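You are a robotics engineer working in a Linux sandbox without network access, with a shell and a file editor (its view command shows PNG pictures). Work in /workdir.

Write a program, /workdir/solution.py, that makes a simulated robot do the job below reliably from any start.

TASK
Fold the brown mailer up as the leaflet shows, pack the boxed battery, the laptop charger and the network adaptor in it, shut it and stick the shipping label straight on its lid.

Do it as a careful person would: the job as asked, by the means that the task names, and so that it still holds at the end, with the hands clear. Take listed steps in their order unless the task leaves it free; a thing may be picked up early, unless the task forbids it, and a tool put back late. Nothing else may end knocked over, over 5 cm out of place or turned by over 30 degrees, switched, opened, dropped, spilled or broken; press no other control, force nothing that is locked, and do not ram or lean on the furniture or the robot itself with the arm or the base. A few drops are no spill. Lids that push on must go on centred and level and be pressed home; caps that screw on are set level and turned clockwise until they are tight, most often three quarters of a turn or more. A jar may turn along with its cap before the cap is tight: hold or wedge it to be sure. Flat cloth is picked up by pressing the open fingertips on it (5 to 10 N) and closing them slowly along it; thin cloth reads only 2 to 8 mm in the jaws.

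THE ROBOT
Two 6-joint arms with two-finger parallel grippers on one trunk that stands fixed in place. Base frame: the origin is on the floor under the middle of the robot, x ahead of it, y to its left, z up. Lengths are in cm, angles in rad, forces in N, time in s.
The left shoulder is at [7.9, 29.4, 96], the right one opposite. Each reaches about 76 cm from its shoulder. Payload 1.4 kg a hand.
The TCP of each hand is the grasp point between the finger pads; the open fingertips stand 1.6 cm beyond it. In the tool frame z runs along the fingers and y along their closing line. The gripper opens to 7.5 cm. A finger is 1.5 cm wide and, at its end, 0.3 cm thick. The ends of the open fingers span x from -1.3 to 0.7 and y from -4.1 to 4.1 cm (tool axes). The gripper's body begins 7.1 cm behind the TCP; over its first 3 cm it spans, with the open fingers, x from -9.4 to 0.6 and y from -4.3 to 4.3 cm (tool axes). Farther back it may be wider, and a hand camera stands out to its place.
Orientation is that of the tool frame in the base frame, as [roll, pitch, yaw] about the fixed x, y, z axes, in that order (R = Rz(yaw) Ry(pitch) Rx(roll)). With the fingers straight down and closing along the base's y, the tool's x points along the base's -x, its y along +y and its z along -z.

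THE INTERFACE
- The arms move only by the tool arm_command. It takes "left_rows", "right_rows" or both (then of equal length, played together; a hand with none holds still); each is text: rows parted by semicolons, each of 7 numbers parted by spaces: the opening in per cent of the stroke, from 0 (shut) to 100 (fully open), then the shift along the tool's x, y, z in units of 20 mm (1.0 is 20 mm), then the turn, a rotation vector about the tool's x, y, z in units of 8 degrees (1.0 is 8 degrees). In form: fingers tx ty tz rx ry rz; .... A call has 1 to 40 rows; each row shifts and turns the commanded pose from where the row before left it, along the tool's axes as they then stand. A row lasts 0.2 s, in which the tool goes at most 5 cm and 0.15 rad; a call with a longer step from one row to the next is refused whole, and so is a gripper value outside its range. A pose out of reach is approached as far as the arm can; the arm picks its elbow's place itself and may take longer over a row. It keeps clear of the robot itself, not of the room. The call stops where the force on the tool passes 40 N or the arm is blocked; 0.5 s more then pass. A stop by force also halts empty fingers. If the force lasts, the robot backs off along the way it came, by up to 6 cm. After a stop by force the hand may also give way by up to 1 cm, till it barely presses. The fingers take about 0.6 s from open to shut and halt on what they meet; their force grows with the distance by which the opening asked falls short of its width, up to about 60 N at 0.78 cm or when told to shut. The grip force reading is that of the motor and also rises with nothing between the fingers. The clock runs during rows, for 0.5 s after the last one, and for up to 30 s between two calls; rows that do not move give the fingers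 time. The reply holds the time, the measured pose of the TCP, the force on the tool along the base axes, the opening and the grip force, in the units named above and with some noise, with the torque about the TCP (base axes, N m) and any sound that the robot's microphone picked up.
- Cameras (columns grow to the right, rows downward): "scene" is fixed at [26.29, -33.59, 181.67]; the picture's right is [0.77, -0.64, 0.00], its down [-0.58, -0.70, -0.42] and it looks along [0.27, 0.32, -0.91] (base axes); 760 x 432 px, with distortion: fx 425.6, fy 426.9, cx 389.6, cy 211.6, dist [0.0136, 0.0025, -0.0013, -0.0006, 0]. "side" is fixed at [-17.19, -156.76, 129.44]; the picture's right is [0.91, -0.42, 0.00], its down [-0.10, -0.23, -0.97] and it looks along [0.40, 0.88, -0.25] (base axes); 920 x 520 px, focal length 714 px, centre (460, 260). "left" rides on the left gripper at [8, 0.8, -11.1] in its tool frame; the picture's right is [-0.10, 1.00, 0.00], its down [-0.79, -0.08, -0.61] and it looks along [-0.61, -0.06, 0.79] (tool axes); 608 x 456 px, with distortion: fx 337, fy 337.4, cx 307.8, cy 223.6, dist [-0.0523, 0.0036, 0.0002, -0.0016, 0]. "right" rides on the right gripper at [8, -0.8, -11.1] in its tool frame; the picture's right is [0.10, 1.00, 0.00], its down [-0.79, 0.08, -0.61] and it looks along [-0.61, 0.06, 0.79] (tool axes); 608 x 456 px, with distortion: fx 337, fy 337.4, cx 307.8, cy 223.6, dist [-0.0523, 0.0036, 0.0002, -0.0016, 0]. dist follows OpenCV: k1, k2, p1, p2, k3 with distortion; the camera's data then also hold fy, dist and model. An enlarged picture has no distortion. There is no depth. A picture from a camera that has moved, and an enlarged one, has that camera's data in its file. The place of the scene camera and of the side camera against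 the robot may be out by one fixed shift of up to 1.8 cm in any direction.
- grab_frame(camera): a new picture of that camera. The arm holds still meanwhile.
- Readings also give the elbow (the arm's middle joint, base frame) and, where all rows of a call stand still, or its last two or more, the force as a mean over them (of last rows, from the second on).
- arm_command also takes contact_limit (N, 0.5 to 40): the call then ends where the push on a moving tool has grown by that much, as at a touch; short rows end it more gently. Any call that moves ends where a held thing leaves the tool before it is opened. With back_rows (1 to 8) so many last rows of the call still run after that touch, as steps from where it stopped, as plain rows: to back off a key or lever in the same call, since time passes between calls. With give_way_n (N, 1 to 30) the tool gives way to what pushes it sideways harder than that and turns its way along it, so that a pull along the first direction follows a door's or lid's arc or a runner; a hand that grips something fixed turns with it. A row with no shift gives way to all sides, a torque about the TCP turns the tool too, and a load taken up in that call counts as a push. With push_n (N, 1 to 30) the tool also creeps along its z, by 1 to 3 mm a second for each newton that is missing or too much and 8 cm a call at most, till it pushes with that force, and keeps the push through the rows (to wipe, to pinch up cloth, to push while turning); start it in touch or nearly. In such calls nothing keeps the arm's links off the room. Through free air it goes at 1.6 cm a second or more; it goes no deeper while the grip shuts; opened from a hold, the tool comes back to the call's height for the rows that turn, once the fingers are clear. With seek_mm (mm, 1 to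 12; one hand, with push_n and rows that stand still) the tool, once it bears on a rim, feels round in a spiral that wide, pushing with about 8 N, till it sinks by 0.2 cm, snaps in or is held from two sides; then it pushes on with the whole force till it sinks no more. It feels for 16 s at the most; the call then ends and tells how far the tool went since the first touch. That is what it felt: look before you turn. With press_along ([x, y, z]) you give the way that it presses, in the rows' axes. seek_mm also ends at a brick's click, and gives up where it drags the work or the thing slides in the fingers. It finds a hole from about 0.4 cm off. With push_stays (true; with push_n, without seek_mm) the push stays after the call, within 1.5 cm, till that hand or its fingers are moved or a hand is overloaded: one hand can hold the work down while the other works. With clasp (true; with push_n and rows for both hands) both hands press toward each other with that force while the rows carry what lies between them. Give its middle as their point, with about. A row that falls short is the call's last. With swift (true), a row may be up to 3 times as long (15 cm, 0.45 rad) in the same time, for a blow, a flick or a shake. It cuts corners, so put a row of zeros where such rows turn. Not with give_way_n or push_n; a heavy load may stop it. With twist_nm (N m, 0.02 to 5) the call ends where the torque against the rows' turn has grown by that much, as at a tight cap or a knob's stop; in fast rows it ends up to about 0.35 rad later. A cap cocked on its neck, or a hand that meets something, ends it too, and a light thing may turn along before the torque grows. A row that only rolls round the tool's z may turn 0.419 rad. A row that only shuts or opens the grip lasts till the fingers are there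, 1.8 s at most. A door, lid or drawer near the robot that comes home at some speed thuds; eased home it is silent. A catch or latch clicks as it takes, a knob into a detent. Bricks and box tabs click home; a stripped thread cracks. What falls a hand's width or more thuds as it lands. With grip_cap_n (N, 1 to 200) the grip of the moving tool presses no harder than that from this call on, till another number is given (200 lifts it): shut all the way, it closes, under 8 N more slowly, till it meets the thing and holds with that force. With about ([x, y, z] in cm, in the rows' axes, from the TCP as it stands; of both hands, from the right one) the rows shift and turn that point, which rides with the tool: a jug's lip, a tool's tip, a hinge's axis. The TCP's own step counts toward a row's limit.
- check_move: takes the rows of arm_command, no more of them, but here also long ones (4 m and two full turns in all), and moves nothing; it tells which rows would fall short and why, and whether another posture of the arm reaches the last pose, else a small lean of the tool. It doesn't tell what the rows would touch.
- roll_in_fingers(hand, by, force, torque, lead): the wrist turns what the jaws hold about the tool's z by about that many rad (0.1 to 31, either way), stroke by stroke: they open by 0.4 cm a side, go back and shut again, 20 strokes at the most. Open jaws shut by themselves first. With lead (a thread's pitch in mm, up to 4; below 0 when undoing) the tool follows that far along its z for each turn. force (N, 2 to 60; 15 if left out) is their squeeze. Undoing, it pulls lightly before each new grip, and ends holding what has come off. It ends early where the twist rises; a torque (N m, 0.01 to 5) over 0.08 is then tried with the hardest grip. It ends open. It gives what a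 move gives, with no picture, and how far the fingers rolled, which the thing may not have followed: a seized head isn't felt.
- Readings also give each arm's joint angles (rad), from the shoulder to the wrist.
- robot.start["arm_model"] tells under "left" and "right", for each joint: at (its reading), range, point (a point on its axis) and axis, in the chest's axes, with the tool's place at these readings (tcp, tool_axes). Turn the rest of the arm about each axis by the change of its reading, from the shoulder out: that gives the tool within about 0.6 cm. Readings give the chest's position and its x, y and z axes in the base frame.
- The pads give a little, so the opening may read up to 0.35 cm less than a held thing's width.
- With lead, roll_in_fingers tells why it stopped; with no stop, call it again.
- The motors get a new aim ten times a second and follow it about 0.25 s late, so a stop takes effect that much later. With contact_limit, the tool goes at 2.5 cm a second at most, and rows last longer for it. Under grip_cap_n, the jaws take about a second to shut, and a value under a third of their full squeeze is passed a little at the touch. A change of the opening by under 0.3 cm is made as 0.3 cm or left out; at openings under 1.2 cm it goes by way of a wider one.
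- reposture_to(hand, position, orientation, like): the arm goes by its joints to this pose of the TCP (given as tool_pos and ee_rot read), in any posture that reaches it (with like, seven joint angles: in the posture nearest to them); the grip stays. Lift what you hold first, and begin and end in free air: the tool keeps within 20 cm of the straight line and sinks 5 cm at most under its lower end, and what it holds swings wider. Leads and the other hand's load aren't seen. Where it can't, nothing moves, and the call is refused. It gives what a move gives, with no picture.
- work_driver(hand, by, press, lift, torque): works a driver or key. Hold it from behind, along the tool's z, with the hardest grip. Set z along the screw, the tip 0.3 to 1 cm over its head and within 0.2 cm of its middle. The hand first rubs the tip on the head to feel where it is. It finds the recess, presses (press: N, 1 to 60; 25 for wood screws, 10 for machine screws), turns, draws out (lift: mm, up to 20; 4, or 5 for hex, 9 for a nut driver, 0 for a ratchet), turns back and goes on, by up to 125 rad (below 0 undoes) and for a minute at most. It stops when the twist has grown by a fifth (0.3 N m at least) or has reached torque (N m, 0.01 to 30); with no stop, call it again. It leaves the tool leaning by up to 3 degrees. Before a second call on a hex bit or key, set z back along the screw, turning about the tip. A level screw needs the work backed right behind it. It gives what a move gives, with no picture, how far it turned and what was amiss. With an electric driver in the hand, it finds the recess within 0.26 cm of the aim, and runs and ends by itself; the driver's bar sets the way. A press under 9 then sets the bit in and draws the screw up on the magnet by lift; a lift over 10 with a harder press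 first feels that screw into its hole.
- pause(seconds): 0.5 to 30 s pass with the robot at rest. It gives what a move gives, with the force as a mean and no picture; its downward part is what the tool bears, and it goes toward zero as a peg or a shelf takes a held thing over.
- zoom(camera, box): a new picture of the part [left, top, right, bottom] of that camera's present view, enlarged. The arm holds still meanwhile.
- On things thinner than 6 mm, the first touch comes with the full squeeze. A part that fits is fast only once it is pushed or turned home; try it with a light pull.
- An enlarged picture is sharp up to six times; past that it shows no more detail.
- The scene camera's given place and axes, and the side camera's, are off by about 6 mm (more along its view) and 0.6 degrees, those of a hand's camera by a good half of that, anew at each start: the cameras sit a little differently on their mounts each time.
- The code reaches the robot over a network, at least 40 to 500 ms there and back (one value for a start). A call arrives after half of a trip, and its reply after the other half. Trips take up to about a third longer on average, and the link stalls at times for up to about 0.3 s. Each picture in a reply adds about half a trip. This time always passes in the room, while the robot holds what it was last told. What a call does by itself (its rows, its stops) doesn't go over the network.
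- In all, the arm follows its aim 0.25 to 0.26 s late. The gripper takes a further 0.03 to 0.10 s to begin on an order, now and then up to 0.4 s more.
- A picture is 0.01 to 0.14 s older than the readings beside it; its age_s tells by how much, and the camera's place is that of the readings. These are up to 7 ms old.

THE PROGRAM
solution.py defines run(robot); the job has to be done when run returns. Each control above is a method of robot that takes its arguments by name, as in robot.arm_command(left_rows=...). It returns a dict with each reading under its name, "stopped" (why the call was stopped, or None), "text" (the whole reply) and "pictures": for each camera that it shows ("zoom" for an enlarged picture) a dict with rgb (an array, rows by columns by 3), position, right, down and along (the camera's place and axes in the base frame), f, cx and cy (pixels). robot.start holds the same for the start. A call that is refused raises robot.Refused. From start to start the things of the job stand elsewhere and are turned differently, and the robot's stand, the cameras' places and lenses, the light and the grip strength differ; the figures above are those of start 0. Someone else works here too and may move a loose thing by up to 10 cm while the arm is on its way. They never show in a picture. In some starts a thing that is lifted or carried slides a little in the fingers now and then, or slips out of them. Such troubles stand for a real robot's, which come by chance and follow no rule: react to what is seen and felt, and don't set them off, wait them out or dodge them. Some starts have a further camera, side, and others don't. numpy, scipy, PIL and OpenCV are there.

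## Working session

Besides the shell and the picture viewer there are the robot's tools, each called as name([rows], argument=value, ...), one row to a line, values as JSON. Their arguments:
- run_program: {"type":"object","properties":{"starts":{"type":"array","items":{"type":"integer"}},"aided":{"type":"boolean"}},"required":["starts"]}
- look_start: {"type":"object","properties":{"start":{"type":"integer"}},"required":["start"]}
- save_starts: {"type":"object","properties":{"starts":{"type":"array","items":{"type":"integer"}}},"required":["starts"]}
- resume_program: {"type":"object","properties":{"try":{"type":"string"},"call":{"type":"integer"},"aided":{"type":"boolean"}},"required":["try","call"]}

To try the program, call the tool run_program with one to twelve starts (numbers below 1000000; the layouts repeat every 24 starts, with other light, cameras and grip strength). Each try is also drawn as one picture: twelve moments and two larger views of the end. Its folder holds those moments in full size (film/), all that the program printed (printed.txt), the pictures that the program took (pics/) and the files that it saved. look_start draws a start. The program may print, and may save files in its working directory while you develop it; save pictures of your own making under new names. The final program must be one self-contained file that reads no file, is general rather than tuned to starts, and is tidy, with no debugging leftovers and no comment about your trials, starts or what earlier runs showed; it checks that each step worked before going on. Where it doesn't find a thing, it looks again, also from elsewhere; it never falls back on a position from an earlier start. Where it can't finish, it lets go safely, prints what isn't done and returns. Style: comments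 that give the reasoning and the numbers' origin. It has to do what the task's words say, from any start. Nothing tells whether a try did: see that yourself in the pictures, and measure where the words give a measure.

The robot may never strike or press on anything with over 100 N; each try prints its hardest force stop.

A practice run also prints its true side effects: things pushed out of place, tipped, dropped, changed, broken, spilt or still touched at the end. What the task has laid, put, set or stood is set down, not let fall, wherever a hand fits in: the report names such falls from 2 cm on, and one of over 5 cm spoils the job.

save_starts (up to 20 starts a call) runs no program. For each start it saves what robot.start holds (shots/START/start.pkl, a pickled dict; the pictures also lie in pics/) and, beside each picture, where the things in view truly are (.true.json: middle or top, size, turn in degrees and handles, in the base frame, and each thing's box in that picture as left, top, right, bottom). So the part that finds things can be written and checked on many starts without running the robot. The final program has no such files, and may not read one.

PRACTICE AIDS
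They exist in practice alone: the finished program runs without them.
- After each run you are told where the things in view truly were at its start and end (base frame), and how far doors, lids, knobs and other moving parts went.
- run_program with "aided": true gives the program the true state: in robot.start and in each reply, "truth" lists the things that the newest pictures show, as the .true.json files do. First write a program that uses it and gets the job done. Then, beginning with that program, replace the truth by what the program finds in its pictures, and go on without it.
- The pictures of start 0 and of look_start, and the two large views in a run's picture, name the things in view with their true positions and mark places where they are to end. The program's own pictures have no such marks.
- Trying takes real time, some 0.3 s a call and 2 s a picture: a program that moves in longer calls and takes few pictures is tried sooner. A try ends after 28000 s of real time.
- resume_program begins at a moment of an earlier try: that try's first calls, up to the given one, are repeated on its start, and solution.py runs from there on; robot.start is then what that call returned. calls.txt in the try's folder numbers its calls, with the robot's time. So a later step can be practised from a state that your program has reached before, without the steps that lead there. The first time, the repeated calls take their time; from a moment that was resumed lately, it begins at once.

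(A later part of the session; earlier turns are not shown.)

resume_program(try="094_start21", call=61, aided=true)

```text
start 21: the program ran to its end; ended at 211 s after 41 calls; force stops 0; side effects: sp box back is still touched; picture: runs/105_start21/film.png
truly, at the start (base frame, cm): brown mailer middle [43.4, -4.5, 74.1], turned -93.0 degrees; boxed battery middle [51.1, 34.3, 74.8], turned -162.0 degrees; brown mailer inside top [43.8, -4.5, 74.3], turned -93.0 degrees; laptop charger middle [67.2, 39.2, 75.1], turned 41.0 degrees; network adaptor middle [51.5, -43.3, 74.8], turned -47.0 degrees; shipping label middle [69.8, -31.0, 81.5], turned -102.0 degrees; brown mailer right front ear middle [34.3, -16.2, 74.1], turned to -0.0 degrees (shut 90.0, open 0.0); brown mailer right outer wall middle [42.6, -18.5, 74.1], turned to -0.0 degrees (shut 90.0, open 0.0); brown mailer right wall top middle [42.4, -22.5, 74.1], turned to 0.0 degrees (shut 90.0, open 0.0); brown mailer right inner wall middle [42.1, -26.4, 74.1], turned to 0.0 degrees (shut 90.0, open 0.0); brown mailer front wall middle [34.9, -4.0, 74.1], turned to -0.0 degrees (shut 90.0, open 0.0); brown mailer right back ear middle [51.1, -17.1, 74.1], turned to 0.0 degrees (shut 90.0, open 0.0); brown mailer back wall middle [52.0, -5.0, 74.1], turned to -0.0 degrees (shut 90.0, open 0.0); brown mailer right lid wing middle [59.5, -17.3, 74.1], turned to 0.0 degrees (shut 90.0, open 0.0); brown mailer left front ear middle [35.7, 8.1, 74.1], turned to -0.0 degrees (shut 90.0, open 0.0); brown mailer lid middle [60.3, -5.5, 74.1], turned to -0.0 degrees (shut 90.0, open 0.0)
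truly, at the end (base frame, cm): brown mailer middle [43.6, -1.2, 75.3], turned -84.0 degrees; boxed battery middle [51.1, 34.3, 74.8], turned -162.0 degrees; brown mailer inside top [44.0, -1.2, 75.3], turned -84.0 degrees; laptop charger middle [67.2, 39.2, 75.1], turned 41.0 degrees; network adaptor middle [51.5, -43.3, 74.8], turned -47.0 degrees; shipping label middle [69.8, -31.0, 81.5], turned -102.0 degrees; brown mailer back wall middle [52.0, -0.3, 74.1], turned to 13.6 degrees (shut 90.0, open 0.0); brown mailer right back ear middle [53.1, -12.4, 74.2], turned to 0.1 degrees (shut 90.0, open 0.0); brown mailer front wall middle [35.4, -2.1, 77.3], turned to 0.7 degrees (shut 90.0, open 0.0); brown mailer left front ear middle [34.2, 10.0, 77.3], turned to 0.0 degrees (shut 90.0, open 0.0); brown mailer lid middle [60.3, 0.6, 74.2], turned to 0.2 degrees (shut 90.0, open 0.0); brown mailer right lid wing middle [61.5, -11.2, 74.2], turned to 0.1 degrees (shut 90.0, open 0.0); brown mailer right outer wall middle [45.1, -15.1, 75.5], turned to 2.7 degrees (shut 90.0, open 0.0); brown mailer right wall top middle [45.6, -19.1, 75.6], turned to 0.0 degrees (shut 90.0, open 0.0); brown mailer left outer wall middle [42.1, 12.7, 75.4], turned to 2.3 degrees (shut 90.0, open 0.0); brown mailer right front ear middle [36.8, -14.2, 77.3], turned to -1.4 degrees (shut 90.0, open 0.0)
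truly, parts that move: brown mailer right front ear turns from 90 (shut) to 0 (open) degrees: -0 at the start, -3 to -0 on the way, -1.4 at the end; brown mailer right outer wall turns from 90 (shut) to 0 (open) degrees: -0 at the start, -0 to 3.8 on the way, 2.7 at the end; brown mailer right wall top turns from 90 (shut) to 0 (open) degrees: 0 at the start, 0 to 0 on the way, 0 at the end; brown mailer right inner wall turns from 90 (shut) to 0 (open) degrees: 0 at the start, 0 to 0 on the way, 0 at the end; brown mailer front wall turns from 90 (shut) to 0 (open) degrees: -0 at the start, -0.4 to 7.8 on the way, 0.7 at the end; brown mailer right back ear turns from 90 (shut) to 0 (open) degrees: 0 at the start, 0 to 0.1 on the way, 0.1 at the end; brown mailer back wall turns from 90 (shut) to 0 (open) degrees: -0 at the start, -0 to 43.7 on the way, 13.6 at the end; brown mailer right lid wing turns from 90 (shut) to 0 (open) degrees: 0 at the start, 0 to 0.1 on the way, 0.1 at the end
```

```bash
cd /workdir; dev/log 130 . 104; dev/log 130 . 105
```

```text
## 104_start5
 landed r [4.8 -13 -0.4] lag [-0.7 1.3 1] F [0 1 -4] w3.40 | -0.1 0.0 0.0 
 edge r [4.2 -10.2 -0] lag [-0.2 -0.3 0.5] F [-0 5 2] w3.46 | -0.1 0.0 0.0 
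 45 r [4.1 -4.7 12.5] lag [-0.1 -0.8 0] F [-0 3 -1] w3.43 | 0.0 1.5 0.0 44 f8 b44 lfe-9 lo5
 end r [4 -11.9 5.5] lag [0 -0 -0.4] F [-0 1 -3] w3.40 | 0.0 0.1 0.0 12 b12 lo2 ro2
== crack n148 t327 p4 cpu0 40.6 0.4 -86 b12 lo2 ro2
## 105_start21
 place 43.7 -4.9 -94 -> 43.5 0.0 -82 2.9
 slide 8 8 5.4
 down l [12.6 13 0.2] lag [0.3 -0.4 -0.1] F [-0 0 -5] w0.00
 down r [12.9 12.8 0.2] lag [0 -0.2 -0.1] F [-0 0 -6] w0.00
 slid l [12.6 12.8 0.1] lag [0.3 -0.3 0] F [4 -2 -3] w0.00
 slid r [11.1 12.6 0.7] lag [1.8 -0.1 -0.6] F [-2 3 -6] w0.00
 see 2.9 0.1 -5.5 
 place 43.9 -2.8 -88 -> 43.5 0.0 -82 2.9
 slide 5 5 5.5
 down l [12.6 12.7 0.1] lag [0.3 -0.2 -0] F [-0 0 -6] w0.00
 down r [12.7 13.2 0.3] lag [0.2 -0.7 -0.2] F [-0 0 -6] w0.00
 slid l [12.4 13.1 0] lag [0.5 -0.5 0.1] F [5 -2 -3] w0.00
 slid r [12.9 12.9 0.5] lag [0 -0.3 -0.4] F [-4 2 -5] w0.00
 see 1.7 0.1 -2.5 
 place 43.9 -1.7 -85 -> 43.9 -1.7 -85 2.9
== place n90 t185 p4 cpu3 43.9 -1.7 -85 
 landed l [4.6 -12.5 -0.5] lag [-0.6 0.8 1] F [0 -0 -4] w3.41 | 0.0 0.0 0.0 
 edge l [4.5 -10.3 -0.2] lag [-0.5 -0.2 0.7] F [-0 5 1] w3.46 | 0.0 0.0 0.0 1 
 45 l [4.7 -4.9 12.4] lag [-0.7 -0.6 0.2] F [-1 4 -1] w3.43 | -0.1 1.4 0.0 44 f8 b44 rfe-3 ro4
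 end l [4 -11.8 5.4] lag [0 -0.1 -0.3] F [0 0 -1] w3.41 | -0.1 0.1 0.0 14 b14 lo2 ro3
== crack n102 t211 p8 cpu3 43.9 -1.7 -85 b14 lo2 ro3
```

```bash
cd /workdir; sed -n 133,147p old/exp/base.py | cut -c1-300; sed -n 109,116p old/exp/base.py | cut -c1-260
```

```text
def upright(R,side):
    k=SG[side]; B,V=box(R); P=lidpush(R,side,B); T=P.at(52,0)[0]
    R.move(side,[H(B,M(k,(25,2,19)),O(k,-50,15,-10)),shifted(T,V(k*9,0,0)),T],grip=0); P.go(52,96,0,.6,15); say(R,B,side,'upright',P.tip); P.go(96,72,.5,0,15)
    R.move(side,[shifted(R.aim(side),V(k*10,0,0)),H(B,M(k,(26,0,16)),O(k,-52,20,-8))]); say(R,B,side,'rest')
def wallat(B,side,o,t,op,key,f=1.,Y=-1.2):
    k=SG[side]; F=panel_frames({side+' outer':o,side+' top':t/2,side+' inner':t/2})[side+' inner']; p=apply(F,(k*np.interp(t,(10,60),(23.3,22.6)),Y,-.5)); p[2]=max(p[2],.5); Rm=O(k,*key)
    return H(B,p,Rm,np.array([0,-op*.0375*k*np.sign(Rm[0,1]),1.6])),B[:3,:3]@F[:3,2]*f,op
def side_up(R,side):
    k=SG[side]; o=other(side); B,V=box(R); T=R.aim(o); k0=(-52,20,-8); T0=wallat(B,side,0,0,0,k0,Y=-2)[0]
    R.move(side,[shifted(T0,V(k*5,0,5)),shifted(T0,V(k*5,0,0))],grip=0)
    R.move(o,[T,shifted(T,(0,0,3.8))],speed=6); say(R,B,o,'lifted')
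    R.move(side,[T0],speed=10)
    R.move(o,[T,(T,V(0,0,-15))],speed=5); B,V=box(R)
    R.move(side,[wallat(B,side,a,0,0,k0,1.3,-2) for a in range(5,96,10)],speed=8); wait(R,2); say(R,B,side,95)
    R.move(side,[wallat(B,side,a,0,0,k0,0,-2) for a in range(85,34,-10)],speed=15); R.move(side,[H(B,M(k,(27,-2,12)),O(k,*k0))]); say(R,B,side,'off')
def pinch(R,side,force=15,lean=0):
    k=SG[side]; B,V=box(R); a=walls(R)['front']-lean
    Rm=rot([rad(90-a),0,0])@O(k,-20,0,90); p=apply(panel_frames({'front':a})['front'],(k*6,-4.9-4.2,0))
    T=H(B,p,Rm)
    R.move(side,[park(B,k),shifted(T,V(k*1,-.5,6)),T],grip=55)
    R.move(side,[T]*4,grip=0,grip_cap_n=200)
    C=B@pose(p=(0,-4.9,.15)); T=C@pose(rot([-rad(88-lean-a),0,0]))@inv(C)@T
    R.move(side,[(T,V(0,0,-force))]); say(R,B,side,'pinch '+wg(R,side))
```

```bash
cd /workdir; cat src/65_pack.py src/70_close.py
```

```text
# ---------------------------------------------------------------------------
# Packing
# ---------------------------------------------------------------------------
UPRIGHT = {"front": 89, "back": 89}
LID_BACK = Fold("lid", "lid", (7, 20.2, 0.55), {0: (-46, 52, 63)}, -24, UPRIGHT)
# Where each item is let go in the mailer's frame (x, y, z, turn): the battery fills the bottom, and the charger
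# and the adaptor lie side by side on it. Beside the battery the fingers touch the walls before it is quite down.
BERTHS = {"battery": (0, 0, 0.8, 0), "charger": (-2.6, 0.2, 2.1, 0), "adaptor": (5.3, 0.2, 2.1, 90)}


def lean_lid_back(cell, hand, count):
    pinch(hand.other)
    first = LID_BACK.pose(cell.angles["lid"] + 15)
    hand.go(shifted(first, (5, -5, 2)), 0)
    hand.move([first])
    hand.move(LID_BACK.sweep((cell.angles["lid"] + 15, 0), (cell.angles["lid"], 0), (-30, 1), (-48 - 8 * count, 1.2)), 8)
    cell.arms.wait(3)
    say(hand, "apex")
    hand.move(LID_BACK.sweep((-48, 1), (-5, 0)), 12)
    cell.angles["lid"] = -20
    hand.leave((5, -6, 2))


def open_wide(cell):
    """The upright lid would be in the way of a hand that reaches into the box."""
    hand = Hand(cell, "right")
    make_room(cell, [("left", on_front_wall(88)), ("right", LID_BACK.pose(-48)), ("right", LID_BACK.pose(15))]
              + [(side, tool((0, 0, 2), (-15, 0, 90))) for side in SIDES], "left")
    fold_until(cell, "open the lid", lambda: cell.angles["lid"] < -11, ["lid", "back"], lambda n: lean_lid_back(cell, hand, n))
    unpinch(cell)


def berth(cell, name, turn=0):
    x, y, z, yaw = BERTHS[name]
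    return cell.B @ flat_pose(x, y, rad(yaw + turn), z)


def put_in(cell, name):
    arms, best = cell.arms, (-9, None)
    for (worth, side, G), turn in itertools.product(pick_options(cell, name, cell.items[name]), (0, 180)):
        T = berth(cell, name, turn) @ G
        # Inside the box the fingers have no room to spare, so the pose is rated from higher up.
        margin = min(cell.rater(side, ITEM_SIZES[name][1] / STROKE, [name])([shifted(T, UP * 3), shifted(T, UP * 9)]) + 1,
                     15 * solve_arm(side, T)[1])
        if margin > 1.1 and min(margin, 2) + worth > best[0]:
            best = (min(margin, 2) + worth, side, G, T)
    if best[1] is None:
        box = Floor(cell, [(block(46, 36, 1), cell.B)])
        return put_aside(cell, name, box, box)
    _, side, G, T = best
    pick_up(cell, name, side, G)
    # The lid leans back, so the way in is straight down from just above the walls.
    above = shifted(T, UP * (9.8 - BERTHS[name][2]) - cell.B[:3, 1] * 0.5)
    cell.go(side, above, margin=1.5, speed=14, load=as_load(name, G))
    push = arms.settle(side, carrying=True) * (1, 1, 0)
    say(Hand(cell, side), "over")
    check_load(cell, name, side, G)
    arms.move(side, [(shifted(T, UP * 6), push), (T, push), (T, push)], 4, carrying=True)
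    say(Hand(cell, side), "down")
    if arms.lag(side)[2] < -1.2:
        arms.move(side, [above], 5, carrying=True)
        raise Trouble("the %s did not go in" % name)
    let_go(cell, side, (ITEM_SIZES[name][1] + (0.35 if name == "battery" else 0.6)) / STROKE)
    cell.packed.append(name)
    check_packed(cell, name, side)
    cell.go_home(side)


def pack(cell, name):
    def attempt(count):
        locate(cell, name)
        put_in(cell, name)

    until(cell, "pack the " + name, lambda: name in cell.packed, attempt, lambda: inspect(cell, []), 8)


# ---------------------------------------------------------------------------
# Leaflet steps 6 to 9: tuck flap and wings are bent, and the lid is shut with
# the wings inside the end walls and the flap inside the front wall
# ---------------------------------------------------------------------------
LID_LEAN = (-63, -1, -90)
FLAP_OVER = Fold("flap", "flap", (4, 27.2, -0.6), {0: (0, 36, -12), 90: (8, 46, -15)}, 22, {**UPRIGHT, "lid": 20})


def on_lid(angle, offset=(0, 0, 0)):
    """Pinching the lid's edge, between its hinge and the wing."""
    return about(np.array([0, 5.03, 7.45]), X * rad(angle)) @ tool(np.add((7.8, 5.05, 12), offset), LID_LEAN)


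def lean_lid(hand, angle):
    hand.move([(on_lid(a), -8 * UP) for a in np.linspace(hand.cell.angles["lid"], angle, 5)[1:]], 6)
    hand.cell.angles["lid"] = angle


def hold_lid(hand):
    unpinch(hand.cell)
    angle = hand.cell.angles["lid"]
    hand.go(on_lid(angle, (9, 0, 1)), 55)
    hand.move([on_lid(angle)], 10)
    hand.set_opening(0, 4, grip_cap_n=200)
    say(hand, "lid")
    if not 0.1 < hand.arms.width(hand.side) < 0.5:
        raise Trouble("the lid is not between the fingers")
    # Bent forward, it will stand about upright by itself.
    lean_lid(hand, 30)


def release_lid(hand):
    hand.move([hand.aim])
    hand.set_opening(45)
    hand.leave((9.5, -0.5, 2))


def fold_flap(cell, hand):
    lean_lid(hand.other, 20)
    first = cell.angles["flap"] - 15
    hand.go(shifted(FLAP_OVER.pose(first), UP * 4), 0, margin=1.5)
    hand.move([FLAP_OVER.pose(first)], 10)
    FLAP_OVER.lead(hand, first, 135, ((0, 45, 90, 140), (0.2, 0.75, 1, 1.3)))
    cell.arms.wait(3)
    say(hand, "apex")
    hand.move(FLAP_OVER.sweep((135, 1), (60, 0)), 10)
    cell.angles["flap"] = 77
    hand.draw_off((3, -3, 2))


def wing_fold(lid):
    return Fold("right wing", "right wing", (14.2, 16.6, -0.6), {0: (-68, 35, -30)}, 11, {**UPRIGHT, "lid": lid})


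def fold_wing(cell, hand):
    fold, first = wing_fold(cell.angles["lid"]), min(cell.angles[hand.own("wing")] - 20, 40)
    hand.go(shifted(fold.pose(first), X * 4), 0, margin=1.5)
    hand.move([fold.pose(first)], 10)
    hand.move(fold.sweep((first, 0), (first + 40, 0.5), (90, 1), (125, 1.5)), 7)
    cell.arms.wait(2)
    say(hand, "apex")
    hand.move(fold.sweep((125, 1), (55, 0)), 10)
    cell.angles[hand.own("wing")] = 70
    hand.leave(X * 5)


def bend_flap_and_wing(cell, hand, count):
    hold_lid(hand.other)
    if cell.angles["flap"] < 60:
        fold_flap(cell, hand)
    lean_lid(hand.other, 0)
    if cell.angles[hand.own("wing")] < 55:
        fold_wing(cell, hand)
    cell.go_home(hand.side)
    release_lid(hand.other)


def bend_second_wing(cell, hand, count):
    pinch(hand.other)
    fold_wing(cell, hand)


def astride_wing(lid, wing, effort=0.0, gap=0.0):
    """One finger on the outside of the wing and one on the back of the lid."""
    frames = panel_frames({**UPRIGHT, "lid": lid, "right wing": wing})
    p, q = apply(frames["right wing"], (13.82, 17.9, -0.2)), apply(frames["lid"], (6.8, 20, -0.3 - gap))
    across, along = unit(q - p), axes(-60, 20, 0)[:, 2]
    along = unit(along - across * (along @ across))
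    x = np.cross(across, along)
    push = frames["right wing"][:3, 2] * 2.3 * effort + frames["lid"][:3, 2] * np.interp(lid, (0, 30), (0, 1))
    return tool((p + q) / 2, frame(along, x * np.sign(x[2]))), push, min(100, np.linalg.norm(q - p) / STROKE)


def astride_flap(lid, front, behind, push):
    """One finger at a point in front of the flap's crease, the other on the lid, some way behind that crease."""
    back = on_panel("lid", (0, 21.68 - behind, -0.2), {**UPRIGHT, "lid": lid})
    d = back - front
    return (tool((front + back) / 2, rot(X * math.atan2(d[2], d[1])) @ axes(-45, 0, 90)), push,
            min(100, np.linalg.norm(d) / STROKE))


def on_flap(lid, flap, beyond):
    return on_panel("flap", (0, 21.68 + beyond, -0.2), {**UPRIGHT, "lid": lid, "flap": flap})


def lid_push(lid, force):
    return panel_frames({**UPRIGHT, "lid": lid})["lid"][:3, 2] * force


# The fingers squeeze the flap in far enough to pass the front wall, then the front one slides off it.
TUCK_START = [astride_flap(lid, on_flap(lid, flap, beyond), behind, (0, -1, -1.5))
              for lid, flap, beyond, behind in ((36, 90, 4.9, 3.6), (36, 105, 4.9, 4), (38, 118, 4.8, 4.2))]
TUCK_HOME = [astride_flap(lid, np.array(front), 4.2, lid_push(lid, force)) for lid, front, force in (
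    (48, on_flap(48, 118, 4.6), 3), (58, on_flap(58, 116, 3.8), 4), (66, on_flap(66, 111, 3), 5),
    (76, (0, -5.1, 8.6), 6), (84, (0, -5.4, 8.8), 7), (90, (0, -5.5, 9), 9))]
OVER_FLAP = one_finger(on_panel("lid", (0, 18.48, -0.2), {**UPRIGHT, "lid": 30}),
                       rot(X * rad(-15)) @ axes(-45, 0, 90), 100, Y)


def shut_lid(cell, hand, count):
    """Both hands guide the wings in; then one holds them so while the other takes the flap."""
    hands, lid = {s: Hand(cell, s) for s in SIDES}, cell.angles["lid"]

    def both(waypoints, speed):
        cell.arms.move_both(lambda s: [hands[s].placed(w) for w in waypoints], speed)

    near, _, opening = astride_wing(lid, 80, 0, 0.8)
    for each in hands.values():
        each.go(shifted(near, (8, 0, 2.4)), opening)
    both([shifted(near, (1.5, 0, 0.45))], 10)
    both([astride_wing(lid, 82, 0.5, 0.6), astride_wing(lid, 98, 1, 0.3)], 4)
    say(hand, "wings")
    both([astride_wing(a, 98, 1) for a in np.linspace(lid, 36, 4)[1:]], 4)
    say(hand, "36")
    hand.move([hand.aim], opening=100)
    hand.move([hand.aim @ pose(p=-UP * 7), shifted(OVER_FLAP, (9, 0, 6)), shifted(OVER_FLAP, (3, 0, 4)), OVER_FLAP])
    hand.move(TUCK_START, 4)
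    say(hand, "flap")
    hand.other.move([hand.other.aim], opening=100)
    hand.other.draw_off(hand.other.aim[:3, 2] * -9)
    hand.move(TUCK_HOME, 4)
    cell.arms.wait(3)
    say(hand, "home")
    cell.angles.update({"lid": 91, "flap": 90, "left wing": 90, "right wing": 90})
    hand.leave(UP * 8)
    cell.go_home(hand.other.side)


def close_up(cell):
    hand = Hand(cell, "right")
    make_room(cell, [("left", on_lid(0, (9, 0, 1))), ("right", FLAP_OVER.pose(0)), ("right", FLAP_OVER.pose(135)),
                     ("right", TUCK_HOME[-1][0]), ("right", on_front_wall(88))]
              + [(side, T) for side in SIDES for T in (shifted(wing_fold(0).pose(-20), X * 4),
                                                       shifted(astride_wing(36, 98)[0], X * 6))], "left")
    fold_until(cell, "bend the tuck flap", {"flap": 60, "right wing": 55}, ["lid"], lambda n: bend_flap_and_wing(cell, hand, n))
    fold_until(cell, "bend the left wing", {"left wing": 55}, ["lid"], lambda n: bend_second_wing(cell, hand.other, n))
    unpinch(cell)
    fold_until(cell, "shut the lid", {"lid": 86}, ["flap", "left wing", "right wing"], lambda n: shut_lid(cell, hand, n))
```

```bash
cd /workdir; sed -n 1,37p old/exp/e.py | cut -c1-330
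```

```text
UPR={'front':89,'back':89}
def on(n,p,a): return apply(panel_frames({**UPR,**a})[n],p)
def lidpinch(R,side):
    k=SG[side]; B,V=box(R); T=H(B,(k*7.8,5.05,11.5),O(k,-52,-1,-90))
    R.move(side,[park(B,k),shifted(T,T[:3,2]*-11),T],grip=45)
    R.move(side,[T]*4,grip=0,grip_cap_n=200); R.move(side,[(T,V(0,0,-8))]); say(R,B,side,'lid '+wg(R,side))
def release(R,side,d=7):
    B,V=box(R); T=R.aim(side); R.move(side,[T]); R.move(side,[T]*3,grip=45); R.move(side,[shifted(T,T[:3,2]*-d),park(B,SG[side])])
def wing(R,side):
    k=SG[side]; B,V=box(R); name=side+' wing'
    P=Push(R,side,B,name,name,(k*14.2,16.6,-.6),{0:(-k*68,35,-k*30)},11,rest=UPR); T=P.at(-20,0)[0]
    R.move(side,[H(B,M(k,(24,0,15)),P.ori(0)),shifted(T,V(k*4,0,0)),T],grip=0)
    P.go(-20,20,0,.5,6); P.go(20,90,.5,1,8); P.go(90,140,1,1.5,8); wait(R,3); say(R,B,side,140)
    P.go(140,70,1,0,10); R.move(side,[shifted(R.aim(side),V(k*5,0,0)),park(B,k)]); say(R,B,side,'off')
def flap(R,side,apex=135):
    k=SG[side]; B,V=box(R); P=Push(R,side,B,'flap','flap',(k*4,27.2,-.6),{0:(k*2,22,-k*20),90:(k*6,30,-k*30)},22,rest=UPR); T=P.at(-15,0)[0]
    R.move(side,[shifted(T,V(k*6,-8,5)),shifted(T,V(0,0,4)),T],grip=0)
    P.lead(-15,apex); wait(R,3); say(R,B,side,apex)
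    P.go(apex,60,1,0,10); R.move(side,[shifted(R.aim(side),V(k*3,-2,3)),H(B,M(k,(14,-6,24)),O(k,-25,15,70))]); say(R,B,side,'off')

def wedge(B,side,l,f,sf,sr):
    k=SG[side]; a={'lid':l,'flap':f}; p=on('flap',(0,21.68+sf,-.2),a); q=on('lid',(0,21.68-sr,-.2),a); d=q-p
    return H(B,(p+q)/2,rot([np.arctan2(d[2],d[1]),0,0])@O(k,-45,0,90)),np.zeros(3),min(100,np.linalg.norm(d)/.075)
def rear(B,side,l,sr,ty,f=0):
    k=SG[side]; Rm=rot([rad(ty),0,0])@O(k,-45,0,90); F=panel_frames({**UPR,'lid':l})['lid']
    return H(B,apply(F,(0,21.68-sr,-.2)),Rm,np.array([0,3.75*np.sign(Rm[1,1]),1.6])),B[:3,:3]@F[:3,2]*f,100
def tuck(R,side):
    k=SG[side]; o=other(side); B,V=box(R)
    hold(R,o,M(-k,(10.15,-3.4,7.6)),O(-k,-45,8,-20),12,above=4); B,V=box(R)
    T=rear(B,side,-12,2,-20)[0]
    R.move(side,[shifted(T,V(k*8,-6,6)),shifted(T,V(k*3,-1,4)),T],grip=100)
    R.move(side,[rear(B,side,*a) for a in ((0,2,-20),(14,2.5,-18,1),(28,3,-15,1.5))],speed=5); say(R,B,side,28)
    for a in ((33,100,5,3.8),(36,120,4.8,4.2),(48,121,4.6,4.4),(58,119,3.8,4.2)):
        T,_,g=wedge(B,side,*a); R.move(side,[(T,V(0,-1,-1.5),g)],speed=4); say(R,B,side,str(a)+wg(R,side))
    R.move(side,[rear(B,side,66,3.5,25,2),rear(B,side,78,3,25,3)],speed=4); say(R,B,side,78)
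    R.move(side,[rear(B,side,90,2.5,25,8)],speed=4); wait(R,3); say(R,B,side,90)
    R.move(side,[rear(B,side,90,2.5,25,0),shifted(rear(B,side,90,2.5,25,0)[0],V(0,0,8)),park(B,k)],speed=8); say(R,B,side,'off'); unhold(R,o); R.move(o,park(B,-k))
```

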